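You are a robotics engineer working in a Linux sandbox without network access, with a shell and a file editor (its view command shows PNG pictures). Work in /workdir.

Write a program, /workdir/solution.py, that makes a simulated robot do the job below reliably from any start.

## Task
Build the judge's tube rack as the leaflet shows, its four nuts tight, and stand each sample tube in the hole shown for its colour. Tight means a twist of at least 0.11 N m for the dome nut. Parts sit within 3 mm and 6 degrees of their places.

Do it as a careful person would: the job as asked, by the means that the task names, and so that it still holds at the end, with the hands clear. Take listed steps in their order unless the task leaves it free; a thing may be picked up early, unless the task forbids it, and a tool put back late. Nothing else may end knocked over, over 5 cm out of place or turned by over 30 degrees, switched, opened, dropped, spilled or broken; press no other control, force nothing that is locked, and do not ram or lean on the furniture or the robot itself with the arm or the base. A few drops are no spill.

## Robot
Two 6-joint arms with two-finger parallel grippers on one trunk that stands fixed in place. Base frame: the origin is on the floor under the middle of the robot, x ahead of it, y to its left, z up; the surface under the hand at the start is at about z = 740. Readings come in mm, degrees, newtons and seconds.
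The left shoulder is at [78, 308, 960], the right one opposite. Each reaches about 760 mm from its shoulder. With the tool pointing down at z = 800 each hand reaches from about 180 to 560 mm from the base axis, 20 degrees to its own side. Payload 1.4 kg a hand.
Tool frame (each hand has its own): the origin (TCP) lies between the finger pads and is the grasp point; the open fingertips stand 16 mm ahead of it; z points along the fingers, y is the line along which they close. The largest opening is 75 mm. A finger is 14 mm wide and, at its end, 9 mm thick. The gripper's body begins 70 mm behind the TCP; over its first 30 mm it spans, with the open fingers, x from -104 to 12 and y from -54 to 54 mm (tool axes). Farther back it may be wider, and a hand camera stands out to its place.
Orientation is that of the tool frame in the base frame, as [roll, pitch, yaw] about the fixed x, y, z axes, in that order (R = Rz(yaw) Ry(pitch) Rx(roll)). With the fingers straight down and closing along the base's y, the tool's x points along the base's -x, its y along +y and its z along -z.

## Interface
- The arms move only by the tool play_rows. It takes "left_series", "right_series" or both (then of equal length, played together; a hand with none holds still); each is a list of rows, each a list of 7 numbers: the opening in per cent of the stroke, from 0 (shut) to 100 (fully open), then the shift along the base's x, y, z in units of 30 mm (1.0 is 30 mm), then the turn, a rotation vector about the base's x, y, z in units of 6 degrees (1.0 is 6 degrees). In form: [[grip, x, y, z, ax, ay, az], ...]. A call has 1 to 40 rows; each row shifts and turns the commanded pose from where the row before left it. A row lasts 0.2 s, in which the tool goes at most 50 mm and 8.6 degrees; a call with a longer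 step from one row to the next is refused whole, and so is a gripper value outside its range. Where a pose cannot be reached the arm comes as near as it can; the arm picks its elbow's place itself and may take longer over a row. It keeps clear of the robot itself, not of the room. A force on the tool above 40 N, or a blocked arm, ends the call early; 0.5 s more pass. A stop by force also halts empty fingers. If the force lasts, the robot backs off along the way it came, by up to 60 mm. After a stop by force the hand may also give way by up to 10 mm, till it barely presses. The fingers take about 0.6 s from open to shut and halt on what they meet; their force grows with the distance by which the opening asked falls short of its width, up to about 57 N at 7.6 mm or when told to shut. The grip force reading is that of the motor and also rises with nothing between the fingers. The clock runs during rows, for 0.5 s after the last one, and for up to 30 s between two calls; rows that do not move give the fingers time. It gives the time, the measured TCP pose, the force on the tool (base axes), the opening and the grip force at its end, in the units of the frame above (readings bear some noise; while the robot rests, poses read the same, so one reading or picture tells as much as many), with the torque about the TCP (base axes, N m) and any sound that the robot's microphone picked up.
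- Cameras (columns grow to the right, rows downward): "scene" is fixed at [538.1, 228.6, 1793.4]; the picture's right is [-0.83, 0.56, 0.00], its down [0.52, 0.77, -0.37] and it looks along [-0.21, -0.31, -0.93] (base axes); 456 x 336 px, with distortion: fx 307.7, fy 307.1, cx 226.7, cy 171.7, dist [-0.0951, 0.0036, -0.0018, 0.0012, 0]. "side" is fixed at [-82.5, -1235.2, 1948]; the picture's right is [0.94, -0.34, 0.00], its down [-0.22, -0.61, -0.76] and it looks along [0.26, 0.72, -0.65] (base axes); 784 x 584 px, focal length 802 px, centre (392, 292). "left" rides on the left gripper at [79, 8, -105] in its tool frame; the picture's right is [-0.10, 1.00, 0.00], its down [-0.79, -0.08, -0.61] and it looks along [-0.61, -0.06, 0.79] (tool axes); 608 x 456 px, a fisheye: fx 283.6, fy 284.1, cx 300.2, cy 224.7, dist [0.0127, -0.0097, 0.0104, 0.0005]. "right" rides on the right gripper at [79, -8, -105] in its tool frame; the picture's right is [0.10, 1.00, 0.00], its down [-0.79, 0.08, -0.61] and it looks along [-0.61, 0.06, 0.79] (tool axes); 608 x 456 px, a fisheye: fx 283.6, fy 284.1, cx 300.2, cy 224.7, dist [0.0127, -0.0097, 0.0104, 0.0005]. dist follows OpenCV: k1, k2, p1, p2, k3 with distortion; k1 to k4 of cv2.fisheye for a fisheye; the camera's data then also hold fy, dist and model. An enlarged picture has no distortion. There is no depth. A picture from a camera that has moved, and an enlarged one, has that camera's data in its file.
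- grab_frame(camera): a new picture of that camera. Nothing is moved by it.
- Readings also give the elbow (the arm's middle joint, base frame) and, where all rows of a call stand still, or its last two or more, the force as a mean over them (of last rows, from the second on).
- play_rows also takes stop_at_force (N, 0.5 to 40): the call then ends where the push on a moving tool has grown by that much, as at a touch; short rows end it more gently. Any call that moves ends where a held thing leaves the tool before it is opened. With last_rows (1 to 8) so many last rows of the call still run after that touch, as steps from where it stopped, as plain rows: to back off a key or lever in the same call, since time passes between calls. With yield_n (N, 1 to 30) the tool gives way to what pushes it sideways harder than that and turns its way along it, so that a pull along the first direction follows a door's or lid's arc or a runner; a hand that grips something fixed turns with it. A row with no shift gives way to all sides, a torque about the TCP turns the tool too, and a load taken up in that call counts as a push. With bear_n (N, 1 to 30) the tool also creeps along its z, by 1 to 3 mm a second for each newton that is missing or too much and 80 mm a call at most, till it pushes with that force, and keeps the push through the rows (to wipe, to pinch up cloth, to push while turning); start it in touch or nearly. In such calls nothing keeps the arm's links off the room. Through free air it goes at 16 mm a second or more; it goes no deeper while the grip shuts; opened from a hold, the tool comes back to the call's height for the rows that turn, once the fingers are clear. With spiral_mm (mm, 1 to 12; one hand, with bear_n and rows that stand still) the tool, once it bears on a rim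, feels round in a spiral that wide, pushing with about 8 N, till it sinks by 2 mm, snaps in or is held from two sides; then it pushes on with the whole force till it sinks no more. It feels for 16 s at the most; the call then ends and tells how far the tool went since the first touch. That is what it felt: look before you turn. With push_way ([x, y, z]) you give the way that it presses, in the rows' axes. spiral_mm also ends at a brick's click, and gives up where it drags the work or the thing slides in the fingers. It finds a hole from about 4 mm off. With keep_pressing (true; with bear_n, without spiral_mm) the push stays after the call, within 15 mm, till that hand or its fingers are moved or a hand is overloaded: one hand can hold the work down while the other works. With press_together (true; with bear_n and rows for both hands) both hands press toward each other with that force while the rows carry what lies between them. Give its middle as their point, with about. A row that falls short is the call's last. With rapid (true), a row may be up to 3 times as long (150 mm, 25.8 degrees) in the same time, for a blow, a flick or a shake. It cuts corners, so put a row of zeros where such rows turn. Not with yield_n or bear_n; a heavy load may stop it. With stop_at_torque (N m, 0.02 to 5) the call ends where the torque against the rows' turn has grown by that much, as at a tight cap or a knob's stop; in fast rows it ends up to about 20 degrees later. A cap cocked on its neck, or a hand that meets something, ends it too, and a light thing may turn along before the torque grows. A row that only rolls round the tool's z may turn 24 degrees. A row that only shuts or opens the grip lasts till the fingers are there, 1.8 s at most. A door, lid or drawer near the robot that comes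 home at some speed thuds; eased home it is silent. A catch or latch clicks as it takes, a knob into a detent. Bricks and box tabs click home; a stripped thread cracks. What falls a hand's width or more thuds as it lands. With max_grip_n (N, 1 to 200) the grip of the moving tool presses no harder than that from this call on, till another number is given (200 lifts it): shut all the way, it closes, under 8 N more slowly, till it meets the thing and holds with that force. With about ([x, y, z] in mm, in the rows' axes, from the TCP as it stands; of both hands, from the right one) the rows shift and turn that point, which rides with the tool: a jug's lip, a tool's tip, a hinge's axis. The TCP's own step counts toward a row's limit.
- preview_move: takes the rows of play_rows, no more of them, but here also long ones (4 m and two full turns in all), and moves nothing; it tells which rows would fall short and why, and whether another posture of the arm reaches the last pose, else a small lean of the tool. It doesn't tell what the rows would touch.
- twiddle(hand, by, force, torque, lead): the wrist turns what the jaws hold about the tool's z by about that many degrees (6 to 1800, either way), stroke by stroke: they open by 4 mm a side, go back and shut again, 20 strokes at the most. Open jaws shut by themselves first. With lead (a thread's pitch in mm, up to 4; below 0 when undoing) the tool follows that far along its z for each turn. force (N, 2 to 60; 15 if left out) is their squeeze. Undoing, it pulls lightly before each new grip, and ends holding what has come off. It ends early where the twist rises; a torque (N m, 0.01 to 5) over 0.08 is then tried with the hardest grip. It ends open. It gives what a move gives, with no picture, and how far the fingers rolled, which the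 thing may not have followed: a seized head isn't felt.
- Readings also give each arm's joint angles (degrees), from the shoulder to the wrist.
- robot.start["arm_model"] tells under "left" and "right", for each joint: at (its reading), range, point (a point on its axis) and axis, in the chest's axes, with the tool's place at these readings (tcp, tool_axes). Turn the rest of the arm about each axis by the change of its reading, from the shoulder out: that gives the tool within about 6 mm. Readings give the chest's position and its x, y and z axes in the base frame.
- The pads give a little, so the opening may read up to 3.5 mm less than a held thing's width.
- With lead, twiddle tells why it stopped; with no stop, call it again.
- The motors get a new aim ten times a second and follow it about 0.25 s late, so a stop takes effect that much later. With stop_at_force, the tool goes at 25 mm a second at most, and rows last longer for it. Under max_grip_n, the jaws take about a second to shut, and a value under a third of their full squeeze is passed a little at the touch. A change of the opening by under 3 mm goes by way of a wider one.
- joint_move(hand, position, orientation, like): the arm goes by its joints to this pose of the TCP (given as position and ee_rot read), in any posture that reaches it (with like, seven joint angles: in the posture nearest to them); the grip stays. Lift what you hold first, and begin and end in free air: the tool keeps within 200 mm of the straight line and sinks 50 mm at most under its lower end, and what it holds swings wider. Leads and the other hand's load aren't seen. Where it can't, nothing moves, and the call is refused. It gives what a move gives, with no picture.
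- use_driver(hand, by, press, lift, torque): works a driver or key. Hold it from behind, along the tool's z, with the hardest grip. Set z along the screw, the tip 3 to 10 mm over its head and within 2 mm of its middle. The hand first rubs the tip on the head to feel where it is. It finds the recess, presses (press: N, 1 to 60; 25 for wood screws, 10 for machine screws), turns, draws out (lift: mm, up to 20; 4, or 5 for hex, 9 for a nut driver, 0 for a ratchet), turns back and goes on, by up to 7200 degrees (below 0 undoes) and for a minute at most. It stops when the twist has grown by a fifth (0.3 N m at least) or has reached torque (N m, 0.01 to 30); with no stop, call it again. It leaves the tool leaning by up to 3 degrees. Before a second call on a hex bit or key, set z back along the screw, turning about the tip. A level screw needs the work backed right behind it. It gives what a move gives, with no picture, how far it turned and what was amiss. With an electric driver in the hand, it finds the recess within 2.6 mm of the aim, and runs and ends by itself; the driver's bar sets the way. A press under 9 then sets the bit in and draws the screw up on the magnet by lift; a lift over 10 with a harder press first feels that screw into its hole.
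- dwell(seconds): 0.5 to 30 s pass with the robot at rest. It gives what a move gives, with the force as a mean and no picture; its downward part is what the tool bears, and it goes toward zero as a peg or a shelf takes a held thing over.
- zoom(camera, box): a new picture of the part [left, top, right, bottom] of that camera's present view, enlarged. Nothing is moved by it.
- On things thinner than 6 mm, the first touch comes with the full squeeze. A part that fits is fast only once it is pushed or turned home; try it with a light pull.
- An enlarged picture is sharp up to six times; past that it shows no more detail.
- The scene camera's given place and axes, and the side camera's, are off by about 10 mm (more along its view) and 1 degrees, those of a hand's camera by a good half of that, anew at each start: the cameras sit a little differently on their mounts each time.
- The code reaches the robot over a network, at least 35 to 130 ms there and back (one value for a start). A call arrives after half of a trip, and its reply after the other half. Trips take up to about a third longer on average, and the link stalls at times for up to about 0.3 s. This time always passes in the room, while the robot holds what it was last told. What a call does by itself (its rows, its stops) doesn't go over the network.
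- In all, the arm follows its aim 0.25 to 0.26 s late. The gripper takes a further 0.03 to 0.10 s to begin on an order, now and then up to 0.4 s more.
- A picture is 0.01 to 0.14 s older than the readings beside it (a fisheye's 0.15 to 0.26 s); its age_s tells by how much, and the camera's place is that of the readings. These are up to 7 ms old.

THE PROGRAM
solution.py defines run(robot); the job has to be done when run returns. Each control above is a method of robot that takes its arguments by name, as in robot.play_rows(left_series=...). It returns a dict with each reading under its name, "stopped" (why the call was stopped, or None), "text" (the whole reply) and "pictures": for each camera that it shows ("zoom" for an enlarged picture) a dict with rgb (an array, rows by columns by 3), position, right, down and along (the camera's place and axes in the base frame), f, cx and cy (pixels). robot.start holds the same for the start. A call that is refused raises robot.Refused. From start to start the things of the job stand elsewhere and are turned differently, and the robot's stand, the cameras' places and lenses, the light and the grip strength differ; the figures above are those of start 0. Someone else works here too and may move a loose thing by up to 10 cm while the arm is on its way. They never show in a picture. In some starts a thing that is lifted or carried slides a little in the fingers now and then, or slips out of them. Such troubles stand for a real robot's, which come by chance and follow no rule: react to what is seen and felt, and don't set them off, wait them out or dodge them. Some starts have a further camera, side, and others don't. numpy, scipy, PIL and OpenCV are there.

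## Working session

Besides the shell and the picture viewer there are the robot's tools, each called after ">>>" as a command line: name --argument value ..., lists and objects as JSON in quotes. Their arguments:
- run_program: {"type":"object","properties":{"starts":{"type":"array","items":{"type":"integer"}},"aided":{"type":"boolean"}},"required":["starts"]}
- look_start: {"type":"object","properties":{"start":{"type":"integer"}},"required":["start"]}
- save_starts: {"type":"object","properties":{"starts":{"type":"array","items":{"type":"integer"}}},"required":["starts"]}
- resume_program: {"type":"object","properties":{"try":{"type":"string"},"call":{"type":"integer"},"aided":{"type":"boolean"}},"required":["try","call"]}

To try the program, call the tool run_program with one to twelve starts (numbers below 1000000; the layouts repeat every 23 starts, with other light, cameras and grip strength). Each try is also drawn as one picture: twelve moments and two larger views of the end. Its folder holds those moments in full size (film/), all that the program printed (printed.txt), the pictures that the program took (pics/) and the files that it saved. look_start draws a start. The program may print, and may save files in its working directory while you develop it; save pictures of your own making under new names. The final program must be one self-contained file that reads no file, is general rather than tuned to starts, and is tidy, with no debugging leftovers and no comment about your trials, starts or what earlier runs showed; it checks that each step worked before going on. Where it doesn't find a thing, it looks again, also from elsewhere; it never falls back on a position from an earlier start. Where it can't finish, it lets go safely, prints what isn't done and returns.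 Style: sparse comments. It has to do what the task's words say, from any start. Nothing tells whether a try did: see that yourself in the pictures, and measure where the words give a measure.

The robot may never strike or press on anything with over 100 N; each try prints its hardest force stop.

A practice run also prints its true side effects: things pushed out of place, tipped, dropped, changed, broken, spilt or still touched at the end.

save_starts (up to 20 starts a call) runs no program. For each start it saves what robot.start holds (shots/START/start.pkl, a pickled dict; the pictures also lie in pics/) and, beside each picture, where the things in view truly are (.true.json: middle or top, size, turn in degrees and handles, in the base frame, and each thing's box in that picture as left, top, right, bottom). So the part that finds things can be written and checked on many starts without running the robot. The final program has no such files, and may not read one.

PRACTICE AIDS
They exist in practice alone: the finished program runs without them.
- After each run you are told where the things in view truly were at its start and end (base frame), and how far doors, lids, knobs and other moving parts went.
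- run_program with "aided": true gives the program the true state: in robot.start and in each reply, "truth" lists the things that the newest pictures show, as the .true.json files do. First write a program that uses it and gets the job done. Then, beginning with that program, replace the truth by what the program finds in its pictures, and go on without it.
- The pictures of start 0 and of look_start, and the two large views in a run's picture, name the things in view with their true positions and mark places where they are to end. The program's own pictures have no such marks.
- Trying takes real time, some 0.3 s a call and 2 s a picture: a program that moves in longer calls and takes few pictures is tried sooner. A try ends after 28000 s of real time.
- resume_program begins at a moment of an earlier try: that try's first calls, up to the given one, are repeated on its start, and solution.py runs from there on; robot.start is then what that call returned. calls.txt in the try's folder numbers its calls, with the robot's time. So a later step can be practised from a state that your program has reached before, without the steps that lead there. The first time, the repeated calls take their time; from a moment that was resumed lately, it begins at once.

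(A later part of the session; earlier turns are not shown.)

```bash
cd /workdir; cat src/e_calib.py src/f_find.py
```

```text
# ---------------------------------------------------------------- calibration

class Thing:
    def __init__(self, kind, pose):
        self.kind, self.pose = kind, pose
        self.colour, self.score = None, 1.0
        self.examined = self.tight = False
        self.turns = 0.0

    @property
    def place(self):
        return self.pose[:3, 3]

    @property
    def lying(self):
        return abs(self.pose[2, 2]) < 0.5

    @property
    def body(self):
        """Points on its surface, in its own axes."""
        if self.kind in SIZES:
            length, radius = SIZES[self.kind]
            return np.vstack([circle_edge(EZ * z, radius, 10)[:, :3] for z in np.linspace(0, length, length // 14 + 2)])
        return box_points((-74, -29, -4 if self.kind == "plate" else -11), (74, 29, 0), 12)

    @property
    def points(self):
        return apply(self.pose, self.body)

    @property
    def middle(self):
        return self.points.mean(0)

    @property
    def outline(self):
        return OUTLINES[self.kind]

    def channel(self, picture):
        return picture.in_colour() if self.kind in ("board", "tube") else picture


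def mask_hand(picture):
    """Marks the parts of a picture that the hand itself covers."""
    for s in (1, -1):
        finger = (FINGER_POINTS[::5] + (0, picture.opening / 2 - 1.5, 0)) * (1, s, 1)
        picture.hide(apply(picture.tool, finger))
    picture.hide(apply(picture.tool, box_points((-104, -54, -100), (16, 54, -62), 20)))
    return picture


def replace_camera(picture):
    """Puts a picture where the arm's present model says that it was taken."""
    picture.tool = picture.hand.model.frames(picture.q, picture.causes)[6]
    picture.pose = picture.tool @ picture.hand.model.mount


def level(z):
    return frame(EZ * z)


def overhead(picture, plane, cell):
    """A picture laid onto a plane as a map (rows along x, columns along y), and where it shows that plane."""
    coarse = apply(plane, grid(np.arange(*MAP_X, 6) + 3, np.arange(*MAP_Y, 6) + 3, (0,))).reshape(np.ptp(MAP_X) // 6, -1, 3)
    uv = np.dstack([picture.project(coarse), norm(coarse - picture.pose[:3, 3], axis=2)]).astype(np.float32)
    uv = cv2.resize(uv, None, fx=6 / cell, fy=6 / cell)
    shown = cv2.remap(picture.free, uv[..., :2], None, cv2.INTER_NEAREST) & (uv[..., 2] < 560)
    return cv2.remap(picture.rgb, uv[..., :2], None, cv2.INTER_LINEAR), shown > 0


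def on_map(cells, cell):
    return (np.asarray(cells) + 0.5) * cell + (MAP_X[0], MAP_Y[0])


def table_colour(picture):
    view, shown = overhead(picture, level(TABLE), 6)
    return np.median(view[shown], 0)


def rectangles(mask, cell, z):
    """Yields the pose (x along the longer side), length and width of each patch of a map."""
    mask = cv2.morphologyEx(cv2.morphologyEx(np.uint8(mask), cv2.MORPH_CLOSE, np.ones((3, 3))), cv2.MORPH_OPEN, np.ones((3, 3)))
    for contour in cv2.findContours(mask, cv2.RETR_EXTERNAL, cv2.CHAIN_APPROX_SIMPLE)[0]:
        middle, sides, angle = cv2.minAreaRect(np.float32(on_map(contour[..., ::-1], cell)))
        if cv2.contourArea(contour) * cell ** 2 > 0.7 * sides[0] * sides[1]:
            yield flat((*middle, z), (angle + 90 * (sides[1] > sides[0])) * DEG), max(sides), min(sides)


def cork_coloured(view):
    red, green, blue = np.moveaxis(view.astype(np.float32), 2, 0)
    return (red > 1.3 * blue) & (red > green) & (green > 115)


def rough_landmarks(picture):
    """Yields what looks like the cork board or like a black slab of the rack, in a picture whose place is rough."""
    view, shown = overhead(picture, level(BASE_TOP), 3)
    view = view * 150.0 / table_colour(picture)
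    for pose, length, width in rectangles(shown & cork_coloured(view), 3, BOARD_TOP):
        if 160 < length < 270 and 110 < width < 210:
            yield Thing("board", flat(pose[:3, 3], wrap(yaw_of(pose), 90 * DEG)))
    for pose, length, width in rectangles(shown & (view.mean(2) < 80), 3, PLATE_TOP - 2):
        if 115 < length < 200 and 42 < width < 100:
            yield Thing("slab", pose)


class Calibration:
    """Fits both arms' models, and the places of the base and the plates, to pictures of them."""

    def __init__(self, hands):
        self.hands, self.marks, self.sightings = hands, [], []

    def add(self, picture, mark, pose, information, slack=1.0):
        """Notes a landmark, or with None the hand's own fingers, as fitted to a picture."""
        seen = inv(picture.pose) @ pose
        shake = np.diag(np.repeat([0.35, 0.07 * DEG] if mark else [0.1, 0.03 * DEG], 3)) @ adjoint(inv(seen)).T
        doubt = 2 * inv(information + np.diag([1e-4] * 3 + [1.0] * 3)) + shake.T @ shake
        self.sightings.append((picture, mark, seen, np.linalg.cholesky(inv(doubt)).T / slack))

    def solve(self, rounds):
        size = 132 + 3 * len(self.marks)
        for _ in range(rounds):
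            scaled = np.concatenate([hand.model.scaled for hand in self.hands])
            H = np.diag(np.r_[np.ones(132), np.tile([1e-4, 1e-4, 1.0], len(self.marks))])
            g = np.r_[scaled, np.zeros(size - 132)]
            cameras = {}
            for picture, mark, seen, weights in self.sightings:
                model = picture.hand.model
                J, first = np.zeros((6, size)), 66 * self.hands.index(picture.hand)
                if mark is None:
                    expected, motion = inv(model.mount), np.eye(66)[36:42] * model.spread
                else:
                    if picture not in cameras:
                        cameras[picture] = model.camera(picture.q, picture.causes)
                    camera, motion = cameras[picture]
                    expected, column = inv(camera) @ mark.pose, 132 + 3 * self.marks.index(mark)
                    J[:, column:column + 3] = np.eye(6)[:, [0, 1, 5]]
                J[:, first:first + 66] = -adjoint(inv(expected)) @ motion
                J, r = weights @ J, weights @ unstep(inv(seen) @ expected)
                trust = 1 / max(1, norm(r) / 4)
                H += trust * J.T @ J
                g += trust * J.T @ r
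            x = -np.linalg.solve(H, g)
            for i, hand in enumerate(self.hands):
                hand.model.set(hand.model.scaled + x[66 * i:66 * i + 66])
            for mark, (dx, dy, spin) in zip(self.marks, x[132:].reshape(-1, 3)):
                mark.pose = mark.pose @ flat((dx, dy, 0), spin)

    def find_fingers(self, pictures):
        """Finds the open fingers in pictures whose background differs."""
        picture = copy.copy(pictures[0])
        picture.cache = {"grey": np.float32(np.percentile([p.rgb[..., 1] for p in pictures], 75, axis=0))}
        picture.free, picture.pose = np.ones_like(picture.free), picture.hand.model.mount
        rows = finger_outline(np.mean([p.opening for p in pictures]))
        trials = [frame(picture.pose[:3, 2] * depth) for depth in range(-15, 16, 5)]
        pose, _ = slide(picture, trials, lambda camera: rows, 18, 1.5)
        self.add(picture, None, *fit(picture, pose, lambda camera: rows, (8, 8, 10, 0.5, 0.5, 0.5), 5))

    def rough_fit(self, picture):
        """Adds what one picture shows, to landmarks that are known or new."""
        replace_camera(picture)
        eye = picture.pose[:3, 3]
        for rough in rough_landmarks(picture):
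            view = rough.channel(picture)
            trials = [shifted(rough.pose @ flat((0, 0, 0), a * DEG), (rough.place - eye) * k)
                      for a in (-5, 0, 5) for k in (-0.14, -0.07, 0, 0.07, 0.14)]
            pose = slide(view, trials, rough.outline, 12, 2)[0]
            for window in (12, 5):
                pose, information = fit(view, pose, rough.outline, (30, 30, 30, 5, 5, 6), window)
            score, share = support(view, pose, rough.outline)
            upright = frame(eye, turn(cross(pose[:3, 2], EZ))) @ frame(-eye) @ pose
            if score < 0.7 or share < 0.8 or pose[2, 2] < np.cos(11 * DEG) or abs(upright[2, 3] - rough.place[2]) > 30:
                continue
            rough.pose = flat((*upright[:2, 3], rough.place[2]), yaw_of(upright))
            mark = next((m for m in self.marks if m.kind == rough.kind
                         and norm(m.place - rough.place) < (44 if m.kind == "slab" else 120)), rough)
            if mark is rough:
                self.marks.append(mark)
            half = flat((0, 0, 0), np.pi * (mark.pose[:3, 0] @ pose[:3, 0] < 0))
            self.add(picture, mark, pose @ half, adjoint(half).T @ information @ adjoint(half), 3 if mark.kind == "slab" else 1.5)
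        self.solve(2)
        picture.cache.clear()

    def begin(self, pictures):
        for hand in self.hands:
            self.find_fingers([p for p in pictures if p.hand is hand])
        self.solve(3)
        for picture in pictures:
            replace_camera(picture)
            mask_hand(picture)
        for picture in sorted(pictures, key=lambda p: p.pose[2, 2]):
            self.rough_fit(picture)
        self.settle(pictures)

    def settle(self, pictures):
        self.solve(4)
        for picture in pictures:
            replace_camera(picture)
            picture.cache.clear()

    def refine(self, pictures, marks, reach):
        """Fits anew to all that the pictures show of these landmarks, which are off by up to reach."""
        self.marks, self.sightings = list(marks), [s for s in self.sightings if s[1] is None]
        for picture in pictures:
            channels = {}
            for mark in marks:
                rows = seen_from(picture, mark.pose, mark.outline)
                if norm(mark.place - picture.pose[:3, 3]) > 500 or \
                        picture.shows(picture.project(apply(mark.pose, rows[:, :3]))).mean() < (0.5 if mark.kind == "board" else 0.8):
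                    continue
                view = channels.setdefault(mark.kind, None) or mark.channel(picture)
                channels[mark.kind] = view
                pose = slide(view, [mark.pose], mark.outline, reach, 1.2)[0]
                pose, information = fit(view, pose, mark.outline, (reach, reach, reach, 1.5, 1.5, 2), 3)
                if support(view, pose, mark.outline)[0] > 0.5:
                    self.add(picture, mark, pose, information)
            picture.cache.clear()
        self.settle(pictures)


# ---------------------------------------------------------------- finding things

CELL = 1.5
MAP_SHAPE = round(np.ptp(MAP_X) / CELL), round(np.ptp(MAP_Y) / CELL)
HUES = {"red": 0, "yellow": 50, "green": 112, "blue": 222}


def mosaic(pictures, plane):
    """The median of the pictures on a plane, with the table at a grey of 150, and how many show each spot."""
    layers, count = np.empty((len(pictures), *MAP_SHAPE, 3), np.uint8), np.zeros(MAP_SHAPE, int)
    for layer, picture in zip(layers, pictures):
        view, shown = overhead(picture, plane, CELL)
        layer[:] = cv2.multiply(view, (*150 / table_colour(picture), 0))
        layer[~shown] = 255
        count += shown
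    layers.sort(0, kind="stable")
    return np.take_along_axis(layers, np.maximum(count - 1, 0)[None, ..., None] // 2, 0)[0] * (count > 0)[..., None], count


def map_values(view, points):
    return sample(view, ((np.asarray(points)[None, :, :2] - (MAP_X[0], MAP_Y[0])) / CELL - 0.5)[..., ::-1])[0]


def peaks(score, least, distance):
    """Yields the places of a map's peaks, the highest first."""
    score = score.copy()
    while score.max() > least:
        i, j = np.unravel_index(score.argmax(), score.shape)
        yield on_map((i, j), CELL), score[i, j]
        cv2.circle(score, (int(j), int(i)), round(distance / CELL), float(least), -1)


def find_board(view):
    for pose, length, width in rectangles(cork_coloured(view), CELL, BOARD_TOP):
        if abs(length - 200) < 25 and abs(width - 150) < 25:
            return Thing("board", flat(pose[:3, 3], wrap(yaw_of(pose) + 90 * DEG, np.pi)))
    return None


def find_slabs(view, count):
    """The base, known by its white label, and the plates."""
    dark = np.clip((110 - view.max(2).astype(np.float32)) / 50, 0, 1) * (count > 1)
    offsets = grid(*[np.arange(-60, 61) * CELL] * 2, (0,))
    scores, angles, slabs = np.zeros(MAP_SHAPE, np.float32), np.zeros(MAP_SHAPE), []
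    for angle in np.arange(0, 180, 5) * DEG:
        x, y, _ = abs(offsets @ turn(EZ * angle)).T
        inside, around = (x < 72) & (y < 27), (x < 88) & (y < 43) & ((x > 78) | (y > 33))
        score = cv2.filter2D(dark, -1, np.float32(inside / inside.sum() - around / around.sum()).reshape(121, 121))
        angles[score > scores] = angle
        scores = np.maximum(score, scores)
    for place, _ in itertools.islice(peaks(scores, 0.6, 62), 3):
        pose = flat((*place, BASE_TOP), angles[tuple(np.int32(np.round((place - on_map((0, 0), CELL)) / CELL)))])
        label = grid(np.arange(-26, 27, 2), np.arange(-41, -31), (0,))
        whites = [np.percentile(map_values(view, apply(pose, label * s)).min(1), 60) for s in (1, -1)]
        slabs.append((max(whites), pose @ flat((0, 0, 0), np.pi * np.argmax(whites))))
    return [Thing("base", pose) if white > 165 else Thing("plate", shifted(pose, EZ * (PLATE_TOP - BASE_TOP)))
            for white, pose in slabs]


def colour_maps(view):
    """For each cap colour, how surely each pixel has it."""
    hue, saturation, value = np.moveaxis(cv2.cvtColor(view.astype(np.float32), cv2.COLOR_RGB2HSV), 2, 0)
    strong = np.clip((saturation - 0.28) / 0.17, 0, 1) * (value > 45)
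    return {name: strong * (abs(wrap(hue - HUES[name], 360)) < (10 if name == "yellow" else 15 if name == "red" else 35))
            for name in HUES}


def colour_scores(view):
    return {colour: cv2.GaussianBlur(likeness, (0, 0), 3.5 / CELL) - cv2.GaussianBlur(likeness, (0, 0), 14 / CELL)
            for colour, likeness in colour_maps(view).items()}


def find_leaflet(view):
    """The middle of the leaflet's foot, with x pointing away from the robot."""
    red, green, blue = cv2.split(cv2.blur(view.astype(np.float32), (3, 3)))
    cream = np.clip((red - (green + blue) / 2 - 2) / 5, 0, 1) * (red < 1.25 * blue) * (green > 115)
    offsets = grid(np.arange(-45, 46) * CELL, np.arange(-145, 146) * CELL, (0,))
    best = (0.25, None)
    for angle in np.arange(-16, 17, 2) * DEG:
        x, y, _ = (offsets @ turn(EZ * angle)).T
        kernel = np.sign(x) * (abs(x) < 15) * (abs(y) < 212)
        score = cv2.filter2D(cream, -1, np.float32(kernel / np.sum(kernel > 0)).reshape(91, 291), borderType=cv2.BORDER_CONSTANT)
        score[:round(340 / CELL)] = 0
        for place, strength in itertools.islice(peaks(score, best[0], 1), 1):
            best = (strength, flat((*place, TABLE), angle))
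    return best[1]


def read_map(pictures, leaflet):
    """The colour that the leaflet shows for each hole, or None."""
    plane = leaflet @ frame(R=turn(-EY * 66 * DEG)) @ frame((-200, 0, 0))
    scores = colour_scores(mosaic(pictures, plane)[0])
    dots = grid(np.arange(230, 285, 2), np.arange(-170, -60, 2), (0,))[:, None] + HOLES[:, [1, 0, 2]] * (1, -1, 0)
    values = np.array([map_values(score, dots.reshape(-1, 3)).reshape(-1, 6) for score in scores.values()])
    values = values[:, values.max(0).sum(1).argmax()]
    return [list(scores)[k] for k in values.argmax(0)] if values.max(0).min() > 0.25 else None


def best_views(pictures, point, count, size=14):
    around = point + grid((-size, size), (-size, size), (0, 2 * size))
    showing = [p for p in pictures if p.shows(p.project(around)).all()]
    return sorted(showing, key=lambda p: norm(p.pose[:3, 3] - point))[:count]


def vote(pictures, pose, outline, reach):
    """Shifts an outline over the ground to where the pictures together bear it out best. Returns how well, and there."""
    if not pictures:
        return 0.0, pose
    shifts, total = grid(*[np.arange(-reach, reach + 0.1, 1.25)] * 2, (0,)), []
    for picture in pictures:
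        rows = seen_from(picture, pose, outline)
        uv, normals = lay_over(picture, pose, rows)
        middle = apply(pose, rows[:, :3].mean(0))
        moved = uv + (picture.project(middle + shifts) - picture.project(middle))[:, None]
        blur = 0.8 if picture.lens is not None else max(1, round(0.4 * picture.scale(middle)))
        scores = agreement(picture.slopes(blur), moved, normals, rows[:, 9]).mean(1)
        total.append((scores + cv2.dilate(scores.reshape(round(len(shifts) ** 0.5), -1), np.ones((3, 3))).ravel()) / 2)
    total = np.sort(total, 0)[len(total) // 4:].mean(0)
    return total.max(), shifted(pose, shifts[total.argmax()])


def find_tubes(pictures, leaflet):
    """Upright tubes, the surest first."""
    view, count = mosaic(pictures, level(TABLE + 116))
    tubes = []
    for colour, score in colour_scores(view).items():
        for place, strength in peaks(score * (count > 1), 0.4, 20):
            tube = Thing("tube", frame((*place, TABLE + 6)))
            views = [tube.channel(p) for p in best_views(pictures, tube.place + EZ * 95, 6)]
            if views and apply(inv(leaflet), tube.place)[0] < 0:
                tube.colour = colour
                tube.score, tube.pose = vote(views, tube.pose, tube.outline, 4)
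                tubes.append(tube)
    return sorted(tubes, key=lambda tube: -tube.score)


def resting_poses(kind, lying):
    """The ways in which a small part can rest on the ground at the origin."""
    if not lying:
        return [flat((0, 0, 0), a * DEG) for a in (range(0, 60, 15) if kind == "nut" else (0,))]
    length, radius = SIZES[kind]
    side = frame((-length / 2, 0, radius), turn(EY * 90 * DEG) @ turn(EZ * 30 * DEG * (kind == "nut")))
    return [flat((0, 0, 0), a * DEG) @ side for a in range(0, 180 if kind in ("short", "long") else 360, 10 if kind == "long" else 20)]


def guesses(pictures, place, reach, lying):
    """For each kind of small part, how well it would explain the pictures of a place, and in which pose."""
    return {kind: max((vote(pictures, shifted(pose, place), OUTLINES[kind], reach) for pose in resting_poses(kind, lying)),
                      key=lambda guess: guess[0]) for kind in ("short", "long", "nut")}


def dark_spots(view, allowed):
    grey = cv2.GaussianBlur(view.mean(2, dtype=np.float32), (0, 0), 1.0)
    around = cv2.morphologyEx(grey, cv2.MORPH_CLOSE, cv2.getStructuringElement(cv2.MORPH_ELLIPSE, (17, 17)))
    return list(itertools.islice(peaks(cv2.GaussianBlur((around - grey) * allowed, (0, 0), 2.2), 7, 13), 60))


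def region(points):
    cells = (np.asarray(points)[:, :2] - (MAP_X[0], MAP_Y[0])) / CELL - 0.5
    return cv2.fillConvexPoly(np.zeros(MAP_SHAPE, np.uint8), cv2.convexHull(np.int32(np.round(cells[:, ::-1]))), 1) > 0


def corners(pose, x, y):
    return apply(pose, grid((-x, x), (-y, y), (0,)))


def table_top(view):
    """Where the map shows the table's top."""
    plain = cv2.morphologyEx(np.uint8(abs(view - np.float32(156)).max(2) < 25), cv2.MORPH_OPEN, np.ones((9, 9)))
    contour = max(cv2.findContours(plain, cv2.RETR_EXTERNAL, cv2.CHAIN_APPROX_SIMPLE)[0], key=cv2.contourArea)
    return region(on_map(contour[:, 0, ::-1], CELL))


def best_guess(guessed):
    """The kind that some guesses point to. A short spacer's outline also fits the foot of the other parts."""
    if guessed["long"][0] > max(0.44, guessed["short"][0] - 0.12):
        return "long"
    return "nut" if guessed["nut"][0] > guessed["short"][0] - 0.035 else "short"


def find_parts(pictures, table, board, covers):
    """What may be spacers and nuts, the surest first. covers holds the corners of all that hides the ground."""
    pictures = [copy.copy(picture) for picture in pictures]
    for picture in pictures:
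        picture.free = picture.free.copy()
        for points in covers:
            if apply(inv(picture.pose), points)[:, 2].max() > 0:
                picture.hide(points)
    grounds = [(TABLE, table & ~region(corners(board.pose, 75, 100)) if board else table)]
    if board:
        pegs = np.any([region(corners(board.pose @ frame(peg), 6, 6)) for peg in PEGS], 0)
        grounds.append((BOARD_TOP, region(corners(board.pose, 73, 98)) & ~pegs))
    spots = []
    for z, allowed in grounds:
        view, count = mosaic(pictures, level(z + 1))
        view[count == 0] = 130
        spots += [(strength, np.r_[place, z]) for place, strength in dark_spots(view, allowed & (count > 0))]
    parts = []
    for strength, place in sorted(spots, key=lambda spot: -spot[0]):
        views = best_views(pictures, place, 7, 4)
        if not views or any(norm((part.place - place)[:2]) < 17 and part.score > 0.6 for part in parts):
            continue
        if vote(views[:4], frame(place), OUTLINES["short"], 5)[0] + strength / 200 > 0.45:
            guessed = guesses(views, place, 5, False)
            part = Thing(best_guess(guessed), guessed[best_guess(guessed)][1])
            part.score = guessed[part.kind][0] + min(strength, 45) / 150 - 0.2 / len(views)
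            parts.append(part)
    parts.sort(key=lambda part: -part.score)
    return [part for i, part in enumerate(parts) if all(norm(part.place - other.place) > 14 for other in parts[:i])]
```

```bash
cd /workdir; cat src/g_scene.py
```

```text
# ---------------------------------------------------------------- the scene

STEPS = [("short", RODS), ("plate", [EZ * 18]), ("long", RODS + EZ * 18), ("plate", [EZ * 60]),
         ("nut", RODS + EZ * 60), ("tube", HOLES)]
SMALL = ("short", "long", "nut")


def crosses_slab(camera, points, z):
    """Whether the line of sight to each point meets a slab of the rack at that height, and whether before the point."""
    t = (z - camera[2]) / np.where(points[:, 2] == camera[2], 1e-6, points[:, 2] - camera[2])
    hit = camera + t[:, None] * (points - camera)
    return (abs(hit[:, 0]) < 75) & (abs(hit[:, 1]) < 30) & (t > 0), t < 1


class Rack(Thing):
    """The base, with the parts built onto it posed in its own axes."""

    def __init__(self, pose):
        super().__init__("base", pose)
        self.parts = []

    @property
    def decks(self):
        return [0.0] + [part.place[2] for part in self.parts if part.kind == "plate"]

    def open_seats(self):
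        """The kind of part that comes next, and the places that still lack one."""
        for kind, seats in STEPS:
            seats = [seat for seat in seats if not any(part.kind == kind and norm(part.place - seat) < 1 for part in self.parts)]
            if seats:
                return kind, sorted(seats, key=lambda seat: abs(seat[0]) * 10 - apply(self.pose, seat)[0])
        return None, []

    def bare_from(self, rod):
        return max([0] + [part.points[:, 2].max() for part in self.parts
                          if part.kind == "plate" or norm((part.place - rod)[:2]) < 1])

    def outline(self, camera):
        rows = [label_outline(camera)]
        rows += [side_edges(camera, rod, 2.45, self.bare_from(rod) + 2, ROD_TIP - 2, 0, 5) for rod in RODS
                 if self.bare_from(rod) < ROD_TIP - 6]
        rows += [side_edges(camera, part.place, 6, 2, 36, 0, 6) for part in self.parts if part.kind == "long"]
        rows = np.vstack(rows)
        for z in self.decks[1:]:
            rows = rows[~np.all(crosses_slab(camera, rows[:, :3], z), 0)]
        for deck in self.decks:
            rim = moved_outline(lambda eye: slab_outline(SLAB, eye, 4 if deck else 8), frame(EZ * deck))(camera)
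            rim = rim[(rim[:, 1] > -28) | (abs(rim[:, 0]) > 42) | (deck > 0)]
            for z in set(self.decks) - {deck}:
                rim = rim[~crosses_slab(camera, rim[:, :3], z)[0]]
            rows = np.vstack([rows, rim])
        return rows

    def raise_on(self, relief, without, spared):
        """Draws the rack into a relief, but for some of its parts and the rod at a spared place."""
        relief.block(corners(self.pose, 74, 29), BASE_TOP + self.decks[-1])
        relief.block(apply(self.pose, grid((-30, 30), (-43, -29), (0,))), BASE_TOP - 2)
        for rod in RODS:
            if spared is None or norm((rod - spared)[:2]) > 1:
                relief.post(apply(self.pose, rod), 2.5, BASE_TOP + ROD_TIP)
        for part in self.parts:
            if part not in without:
                relief.block(apply(self.pose, part.points), BASE_TOP + part.points[:, 2].max())


class Scene:
    """What is known of the table."""

    def __init__(self):
        self.board = self.leaflet = self.rack = self.colours = self.table = None
        self.stand, self.block, self.loose, self.leads = [], [], [], []

    def wanted(self, kind):
        return COUNTS[kind] - sum(part.kind == kind for part in self.rack.parts)

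    def ground(self, place):
        on_board = self.board and np.all(abs(apply(inv(self.board.pose), place)[:2]) < (75, 100))
        return BOARD_TOP if on_board else TABLE

    def relief(self, *without, spared=None):
        relief = Relief()
        if self.board:
            relief.block(corners(self.board.pose, 75, 100), BOARD_TOP)
            for peg in PEGS:
                relief.post(apply(self.board.pose, peg), 1.5, BOARD_TOP + 11)
        if self.leaflet is not None:
            for depth in range(0, 140, 7):
                relief.block(apply(self.leaflet, grid((depth - 2, 200), (-218, 218), (0,))), TABLE + 10 + 2.2 * depth)
        for points in self.stand + self.block + [thing.points for thing in self.loose if thing not in without]:
            relief.block(points, points[:, 2].max())
        if self.rack and self.rack not in without:
            self.rack.raise_on(relief, without, spared)
        return relief

    def covers(self):
        """The corners of what hides the table."""
        hiding = [thing.points for thing in self.loose + [self.rack] if thing.kind in ("base", "plate", "tube")]
        hiding += [apply(self.rack.pose, part.points) for part in self.rack.parts]
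        hiding += [apply(self.rack.pose, grid((-32, 32), (-45, -29), (-11, -2)))]
        return hiding + [np.vstack(pieces) for pieces in (self.stand, self.block) if pieces]

    def note_stand(self, plates):
        if len(plates) == 2 and abs(norm(plates[0].place - plates[1].place) - 90) < 8:
            middle = frame((plates[0].place + plates[1].place) / 2, plates[0].pose[:3, :3])
            self.stand = [apply(middle, grid(x, y, z)) for x, y, z in (
                ((-55, -41), (-83, 83), (-18, -4)), ((41, 55), (-83, 83), (-18, -4)), ((-41, 41), (-8, 8), (-18, -12)))]

    def note_block(self, tubes):
        if len(tubes) == 6:
            middle, sides, angle = cv2.minAreaRect(np.float32([tube.place[:2] for tube in tubes]))
            if max(sides) < 115:
                x, y = np.array(sides) / 2 + 25
                self.block = [apply(flat((*middle, TABLE), angle * DEG), grid((-x, x), (-y, y), (0, 42)))]

    def take_in_slabs(self, pictures):
        """Finds the board, the base and the loose plates. Returns them."""
        view, count = mosaic(pictures, level(750))
        self.board = find_board(view) or self.board
        slabs = find_slabs(view, count)
        if self.rack and self.rack.parts:
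            tops = find_slabs(*mosaic(pictures, level(BASE_TOP + self.rack.decks[-1] - 1)))
            trials = [flat((*top.place[:2], BASE_TOP), yaw_of(top.pose) + half) for top in tops for half in (0, np.pi)]
            votes = [vote(best_views(pictures, pose[:3, 3], 5), pose, self.rack.outline, 6) for pose in trials + [self.rack.pose]
                     if pose[:3, 0] @ self.rack.pose[:3, 0] > 0]
            self.rack.pose = max(votes, key=lambda v: v[0])[1]
        else:
            self.rack = next((Rack(slab.pose) for slab in slabs if slab.kind == "base"), None)
        if not self.rack:
            return []
        plates = [slab for slab in slabs if slab.kind == "plate" and norm(slab.place - self.rack.place) > 50]
        self.loose = plates[:self.wanted("plate")]
        for plate in self.loose:
            heights = [frame((*plate.place[:2], z), plate.pose[:3, :3]) for z in (PLATE_TOP, self.ground(plate.place) + 4)]
            plate.pose = max((vote(best_views(pictures, plate.place, 6), pose, OUTLINES["slab"], 8) for pose in heights),
                             key=lambda v: v[0])[1]
        return [mark for mark in (self.board, self.rack) if mark] + self.loose

    def take_in_rest(self, pictures):
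        view = mosaic(pictures, level(TABLE + 1))[0]
        if self.leaflet is None or self.colours is None:
            self.leaflet = find_leaflet(view)
            if self.leaflet is None:
                return
            self.colours = read_map(pictures, self.leaflet)
        self.note_stand(self.loose)
        tubes = [tube for tube in find_tubes(pictures, self.leaflet) if tube.score > 0.15
                 and np.any(abs(apply(inv(self.rack.pose), tube.place)[:2]) > (74, 29))][:self.wanted("tube")]
        self.note_block(tubes)
        self.loose += tubes
        self.table = table_top(view) & ~region(apply(self.leaflet, grid((-6, 300), (-220, 220), (0,))))
        parts = find_parts(pictures, self.table & ~region(corners(self.rack.pose, 76, 31)), self.board, self.covers())
        for part in parts:
            part.score -= 0.25 * (not self.on_table(part.place[None], 25)[0])
        parts.sort(key=lambda part: -part.score)
        count = sum(self.wanted(kind) for kind in SMALL)
        self.loose += parts[:count]
        self.leads = parts[count:count + 6]

    def on_table(self, points, margin):
        inside = cv2.distanceTransform(np.uint8(np.pad(self.table, 1)), cv2.DIST_L2, 3)[1:-1, 1:-1] * CELL
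        return map_values(inside, points) > margin

    def complete(self):
        if not self.rack or not self.colours:
            return False
        found = [sum(thing.kind in kinds for thing in self.loose) for kinds in (("plate",), ("tube",), SMALL)]
        return found == [self.wanted("plate"), self.wanted("tube"), sum(map(self.wanted, SMALL))]
```

```bash
cd /workdir; cat src/h_plan.py
```

```text
# ---------------------------------------------------------------- choosing grasps

HALF_TURN = flat((0, 0, 0), np.pi)


class Hold:
    """A way of gripping a thing: the tool's pose in the thing's axes, and the thing's width between the fingers.

    A rough hold only serves to bring the thing nearer and to set it down as it was.
    """

    def __init__(self, point, axes, width, cost, force=25, pad=11, gaps=(18, 10), rough=False):
        self.tool = frame(point, axes) @ frame((0, 0, -pad))
        self.width, self.cost, self.force, self.gaps, self.rough = width, cost, force, gaps, rough

    def poses(self, thing):
        """The poses in which the thing may be taken to be."""
        stretched = thing.kind == "nut" and not thing.lying and self.tool[2, 2] > -0.6
        return alike(Thing("short", thing.pose) if stretched else thing)


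def pad_height(lean, pad=11):
    """How far the middle of the pads is above the fingers' lowest corner."""
    return (16 - pad) * np.cos(lean * DEG) + 6.7 * abs(np.sin(lean * DEG))


def base_holds():
    """By a rod, with the fingers closing toward the weight."""
    return [Hold(rod + EZ * 50, facing(np.arctan2(rod[1], rod[0]) + (side + skew) * DEG, lean * DEG), 5,
                 abs(skew) / 15 + abs(lean - 30) / 40, 60, 6, (24,))
            for rod in RODS for side in (90, -90) for skew in (0, -20, 20, -40, 40) for lean in (10, 30, 45)]


def plate_holds(depth):
    """Across its width, or by two of its large holes."""
    edges = [Hold((x, 0, pad_height(lean) - depth), facing(0, lean * DEG), 58, abs(lean) / 50 + abs(x) / 60, 40, gaps=(15,))
             for x in (0, -20) for lean in (-15, 0, 15, 30, 45)]
    return edges + [Hold((a + b) / 2, facing(np.arctan2(a[0] - b[0], b[1] - a[1]), lean * DEG), norm(a - b) - 18,
                         2.5 + abs(lean - 40) / 30 + 0.7 * (a[1] != b[1]), 40,
                         16 + (6.7 * np.sin(lean * DEG) - min(depth, 6)) / np.cos(lean * DEG), (13,))
                    for a, b in itertools.permutations(HOLES, 2) if a[0] - b[0] == 32 and a[1] + b[1] <= 0
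                    for lean in (20, 35, 45, 52)]


def standing_holds(kind):
    """From above, and leaning ever farther out. At the end of its reach the hand rolls, to lift its camera off the table."""
    width, low = 2 * SIZES[kind][1], {"short": 3, "long": 24, "nut": 1.5, "tube": 99}[kind]
    options = [(lean, low, 11) for lean in (0, 12, 25, 36, 46, 54, -15, -28)]
    options += {"short": [(57, 6.5, 13)], "nut": [(56.5, 5, 13)], "long": [(61.5, 24, 13), (64, 29, 14)], "tube": [(62, 99, 11)]}[kind]
    found = [Hold(EZ * (low + pad_height(lean, pad)), facing(0, lean * DEG), width, (lean / 45) ** 2 + pad - 11, pad=pad)
             for lean, low, pad in options]
    for (lean, roll), side in itertools.product(((58, 20), (60, 27), (61.5, 32), (63, 36), (64.3, 40), (66.5, 45)), (1, -1)):
        axes = facing(0, lean * DEG, side * roll * DEG)
        height = 0.3 + 18 * (kind == "long") - ((hand_points(width + 8) - EZ * 13.5) @ axes[2]).min()
        found += [Hold(EZ * height, axes, width, roll / 4, pad=13.5, gaps=(8,), rough=True)] * (kind != "tube")
    return found


def lying_holds(kind):
    """Slanting along the part, so that it can be stood up, or else from its side or its ends."""
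    (length, radius), along = SIZES[kind], {"short": 8, "long": 29, "nut": 6, "tube": 102}[kind]
    found = [Hold((-np.sign(lean) * (1 + pad_height(90 - abs(lean)) - radius), 0, along), facing(0, lean * DEG), 2 * radius, 1)
             for lean in (-50, -42, -35, 53, 60)]
    for lean, ends in itertools.product((0, 25, 42, 54), (0, 1)[:1 + (kind != "tube")]):
        for heading in (90, -90) if ends else (0, 180):
            axes = turn(EY * 90 * DEG) @ facing(heading * DEG, lean * DEG)
            found.append(Hold((1 + pad_height(lean) - radius, 0, length / 2 if ends else min(along, 0.65 * length)), axes,
                              length if ends else 2 * radius, 2 + ends + (lean / 45) ** 2, rough=True))
    return found


def holds(thing):
    if thing.kind == "base":
        return base_holds()
    if thing.kind == "plate":
        return plate_holds(7 if thing.place[2] > TABLE + 14 else 3.8)
    return lying_holds(thing.kind) if thing.lying else standing_holds(thing.kind)


def alike(thing):
    """The poses that look the same as a thing's own."""
    if thing.kind == "base":
        return [thing.pose]
    if thing.kind == "plate":
        return [thing.pose, thing.pose @ HALF_TURN]
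    if thing.lying:
        spin = np.arctan2(thing.pose[2, 1], thing.pose[2, 0])
        ends = [np.eye(4), frame(EZ * SIZES[thing.kind][0], turn(EX * np.pi))][:1 + (thing.kind in ("short", "long"))]
        return [thing.pose @ flat((0, 0, 0), spin + half) @ end for half in (0, np.pi) for end in ends]
    spins = [a + off for a in range(0, 360, 60) for off in (-12, 0, 12)] if thing.kind == "nut" else range(0, 360, 10)
    return [thing.pose @ flat((0, 0, 0), a * DEG) for a in spins]


class Stance:
    """A thing's pose with a hand on it, what that costs, and how far above its seat the hand has to stop."""

    def __init__(self, cost=np.inf, pose=None, opening=None, drop=0):
        self.cost, self.pose, self.opening, self.drop = cost, pose, opening, drop


def posture_cost(hand, M):
    q, short = hand.model.guess(M)
    room = joint_room(q) / DEG
    if short > -0.5 or room < 1:
        return np.inf, q
    shunned = sum(cost for other, cost in hand.shunned if abs(other - q).max() < 14 * DEG)
    return (max(0, 22 - room) / 14) ** 2 + max(0, 1 + short / 25) + 0.2 * norm(q[4:]) + shunned, q


def best_stance(hand, tool, poses, relief, openings, drops=(0,), limit=np.inf):
    """The cheapest of a thing's poses for a hand whose tool has a given pose in the thing's axes."""
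    best = Stance(limit)
    for (cost, q), pose in sorted(((posture_cost(hand, pose @ tool), pose) for pose in poses), key=lambda option: option[0][0]):
        for drop, (k, opening) in itertools.product(drops, enumerate(openings)):
            extra = cost + drop / 25 + 0.8 * k
            if extra >= best.cost:
                continue
            margin = clearance(hand, q, relief, opening, tool=shifted(pose @ tool, EZ * drop), close=True)
            total = extra + {14: 0, 6: 0.3, 2: 1.2, 0: 3, -1: np.inf}[margin]
            if total < best.cost and posture_cost(hand, shifted(pose @ tool, EZ * 75))[0] < 50:
                best = Stance(total, pose, opening, drop)
    return best if best.pose is not None else Stance()


class Goal:
    """Where a thing is to go: its pose, in the rack's axes if it goes there."""
    DROPS = {"short": (0, 15, 30, 45), "long": (0, 15), "tube": (1, 6, 12)}

    def __init__(self, scene, thing, pose, on_rack=False):
        self.scene, self.kind, self.local, self.on_rack = scene, thing.kind, pose, on_rack
        self.drops = self.DROPS.get(self.kind, (0,)) if on_rack else (0, 2, 4)
        self.relief = scene.relief(thing, spared=pose[:3, 3] if on_rack else None)

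    @property
    def pose(self):
        return self.scene.rack.pose @ self.local if self.on_rack else self.local

    def stance(self, hand, tool, width, lying=False, limit=np.inf):
        if lying:
            side = flat((0, 0, 0), np.pi) @ frame((SIZES[self.kind][0] / 2, 0, SIZES[self.kind][1]), turn(-EY * 90 * DEG))
            poses = [self.pose @ flat((0, 0, 0), a * DEG) @ side for a in range(0, 360, 15)]
        else:
            poses = alike(Thing("short" if self.kind == "nut" else self.kind, self.pose))
        slant = max(0, np.arccos(-tool[2, 2]) / DEG - 28) / 6 * (self.on_rack and self.kind in SMALL)
        stance = best_stance(hand, tool, poses, self.relief, [width + (20 if self.kind == "base" else 7)], self.drops, limit - slant)
        stance.cost += slant
        return stance


class Plan:
    def __init__(self, cost=np.inf, thing=None, hand=None, hold=None, pick=None, goal=None, end=None):
        self.cost, self.thing, self.hand, self.hold, self.pick, self.goal, self.end = cost, thing, hand, hold, pick, goal, end


def pickings(hands, thing, relief):
    """The ways of picking a thing up, the cheapest first."""
    found = []
    for hold, hand in itertools.product(holds(thing), hands):
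        if norm((thing.middle - hand.root)[:2]) < 800:
            pick = best_stance(hand, hold.tool, hold.poses(thing), relief, [hold.width + gap for gap in hold.gaps])
            if pick.pose is not None:
                found.append(Plan(hold.cost + 0.3 * hand.parked + pick.cost, thing, hand, hold, pick))
    return sorted(found, key=lambda plan: plan.cost)


def plan_move(picks, goal, limit=np.inf):
    """The best of some ways of picking a thing up, to take it to its goal in one move."""
    best = Plan(limit)
    for plan in picks:
        if plan.cost < best.cost and not (plan.hold.rough and goal.on_rack):
            end = goal.stance(plan.hand, plan.hold.tool, plan.hold.width, plan.hold.rough and plan.thing.lying, best.cost - plan.cost)
            if end.pose is not None:
                best = Plan(plan.cost + end.cost, plan.thing, plan.hand, plan.hold, plan.pick, goal, end)
    return best if best.hand else Plan()


@contextlib.contextmanager
def supposing(thing, pose):
    real, thing.pose = thing.pose, pose
    yield
    thing.pose = real


def spans(hands, points):
    """How far points are from each arm's shoulder, seen from above."""
    return np.array([norm((points - hand.root)[..., :2], axis=-1) for hand in hands])


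def spaced(poses, count, distance):
    """The first of some poses on the table that differ from each other."""
    chosen = []
    while len(poses) and len(chosen) < count:
        chosen.append(poses[0])
        poses = poses[norm(poses[:, :2, 3] - poses[0, :2, 3], axis=1) + 100 * norm(poses[:, :2, 0] - poses[0, :2, 0], axis=1) > distance]
    return chosen


def free_spots(scene, hands, thing):
    """Poses in which a thing could be set down on the table within easy reach, the best first."""
    spots, relief = grid(np.arange(250, 680, 15), np.arange(-450, 451, 15), (TABLE,)), scene.relief(thing)
    if thing.kind == "plate":
        poses = np.array([flat(spot + EZ * 4, a * DEG) for spot in spots[::2] for a in range(0, 180, 30)])
        room = relief.room(poses[:, None, :3, 3] + SLAB[::6, :3] @ poses[:, :3, :3].transpose(0, 2, 1)).min(1)
    else:
        poses = np.array([frame(spot) for spot in spots])
        room = relief.room(spots)
    places = poses[:, :3, 3]
    far = spans(hands, places)
    cost = np.maximum(75 - room, 0) / 15 + np.maximum(far.max(0) - 430, 0) / 60 + np.maximum(far.min(0) - 440, 0) / 30 \
        + np.maximum(320 - places[:, 0], 0) / 50
    usable = (room > (65 if thing.kind == "tube" else 24)) & scene.on_table(places, 100 if thing.kind == "plate" else 50)
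    return spaced(poses[usable][cost[usable].argsort()], 30, 60)


def site_costs(hands, relief, poses):
    """How awkward it would be to build the rack in each of some poses, and how much room it would have."""
    def placed(points):
        return poses[:, None, :3, 3] + points @ poses[:, :3, :3].transpose(0, 2, 1)
    rods = placed(RODS)
    far = spans(hands, rods)
    room = relief.room(placed(np.vstack([box_points((-74, -29, 0), (74, 29, 1), 20), grid((-30, 0, 30), (-43,), (0,))]))).min(1)
    tall = (relief.height(rods, 60) > TABLE + 80).mean(1)
    return (np.maximum(far.min(0).max(1) - 435, 0) / 14) ** 2 + np.maximum(far.max(0).mean(1) - 520, 0) / 45 + 2 * tall \
        + np.maximum(290 - rods[..., 0].min(1), 0) / 35 + np.maximum(50 - room, 0) / 25 + 0.7 * poses[:, 0, 0] ** 2, room


def plan_site(scene, hands):
    """A move of the base to where the hands can work on it much better, if there is one."""
    rack, relief = scene.rack, scene.relief(scene.rack)
    plates = [(plate, pickings(hands, plate, scene.relief(plate))) for plate in scene.loose if plate.kind == "plate"]

    def plates_cost(pose):
        with supposing(rack, pose):
            return sum(min(plan_move(picks, Goal(scene, plate, frame(EZ * 18), True)).cost, 9) for plate, picks in plates) / 2

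    poses = np.array([flat(place, a * DEG) for place in grid(np.arange(250, 500, 12), np.arange(-400, 401, 15), (BASE_TOP,))
                      for a in range(0, 360, 15)])
    costs, room = np.hstack([site_costs(hands, relief, some) for some in np.array_split(poses, 20)])
    best = Plan(site_costs(hands, relief, rack.pose[None])[0][0] + plates_cost(rack.pose) - 1.5)
    usable = (room > 18) & scene.on_table(poses[:, :3, 3], 80) & (costs < best.cost)
    picks = pickings(hands, rack, relief)
    for pose in spaced(poses[usable][costs[usable].argsort()], 60, 50):
        cost = site_costs(hands, relief, pose[None])[0][0] + apart(pose, rack.pose)[1] / 2
        plan = plan_move(picks, Goal(scene, rack, pose), best.cost - cost)
        plan.cost += cost + (plates_cost(pose) if plan.hand else 0)
        best = plan if plan.cost < best.cost else best
    return best


def plan_detour(scene, hands, thing, picks, goal=None):
    """A move of a thing to a free spot, from where it is easier to take to its goal."""
    best = Plan()
    for rank, spot in enumerate(free_spots(scene, hands, thing)):
        plan = plan_move(picks, Goal(scene, thing, spot), best.cost - rank / 3)
        if plan.hand and goal:
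            with supposing(thing, plan.end.pose):
                plan.cost += min(plan_move(pickings(hands, thing, scene.relief(thing)), goal).cost, 30)
        plan.cost += rank / 3
        best = plan if plan.cost < best.cost else best
        if best.cost < picks[0].cost + 3 + rank / 2:
            break
    return best


def plan_part(scene, hands, pairs):
    """The best move toward getting one of some things onto its seat: straight there, or to a handier place first."""
    picks = {thing: pickings(hands, thing, scene.relief(thing)) for thing in dict(pairs)}
    best = Plan()
    for rank, (thing, seat) in enumerate(pairs):
        if best.cost < 5 and not np.array_equal(seat, pairs[rank - 1][1]):
            break
        plan = plan_move(picks[thing], Goal(scene, thing, frame(seat), True), best.cost)
        best = plan if plan.hand else best
    for thing, seat in dict(pairs[::-1]).items():
        if picks[thing] and picks[thing][0].cost + 4 < best.cost and (thing.kind != "tube" or thing.lying):
            plan = plan_detour(scene, hands, thing, picks[thing], Goal(scene, thing, frame(seat), True))
            plan.cost += 2.5
            best = plan if plan.cost < best.cost else best
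    return best if best.hand else plan_clearing(scene, hands, [thing for thing in picks if not picks[thing]])


def plan_clearing(scene, hands, things):
    """A move that takes a small part out of the way of one of some things."""
    for thing in things:
        others = sorted((other for other in scene.loose if other.kind in SMALL and other is not thing),
                        key=lambda other: norm(other.place - thing.place))
        for count, other in enumerate(others[:5], 1):
            cleared = copy.copy(scene)
            cleared.loose = [kept for kept in scene.loose if kept not in others[:count]]
            picks = pickings(hands, thing, cleared.relief(thing)) and pickings(hands, other, scene.relief(other))
            if picks:
                return plan_detour(scene, hands, other, picks)
    return Plan()


def plan_view(scene, hands, point):
    """A hand and a pose from which its camera sees a point from near by."""
    relief, options = scene.relief(), []
    for hand, heading, lean, height in itertools.product(hands, range(0, 360, 20), (0, 20, 40, 55), (75, 110, 150)):
        M = frame(point + EZ * height, facing(heading * DEG, lean * DEG)) @ frame((0, 0, -lean / 2))
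        cost, q = posture_cost(hand, M)
        options.append((cost + lean / 40 + height / 40 + 0.3 * hand.parked, hand, M, q))
    for cost, hand, M, q in sorted(options, key=lambda option: option[0]):
        sight = np.linspace(point + EZ * 12, apply(M, hand.model.mount[:3, 3]), 30)[4:]
        if cost < np.inf and clearance(hand, q, relief, 50, tool=M) == MARGINS[0] and relief.headroom(sight, 2) > 0:
            return hand, M
    raise Trouble("a place cannot be seen from near by")


NUT_GAP = 24


def nut_grip(foot, heading, height):
    """The tool over a nut's seat, with the fingertips at a height above it."""
    return frame(foot + EZ * (16 + height), facing(heading))


def plan_strokes(scene, hands, nut):
    """The hand that can best turn a nut, and the first and last heading of its swing."""
    foot = apply(scene.rack.pose, nut.place)
    relief, best = scene.relief(*[part for part in scene.rack.parts if part.kind == "nut"], spared=nut.place), (-np.inf, None, 0, 0)
    for hand in hands:
        ahead, run = np.arctan2(*(foot - hand.root)[1::-1]), []
        for heading in ahead + np.arange(110, -111, -10) * DEG:
            M = nut_grip(foot, heading, 3)
            cost, q = posture_cost(hand, M)
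            free = cost < 3.5 and clearance(hand, q, relief, NUT_GAP, tool=M, close=True) >= 0
            run = (run + [(heading, cost)])[-19:] if free else []
            worth = len(run) - 4 * np.mean([cost for _, cost in run] or [0])
            if len(run) > 6 and worth > best[0]:
                best = (worth, hand, run[0][0], run[-1][0])
    return best[1:]
```

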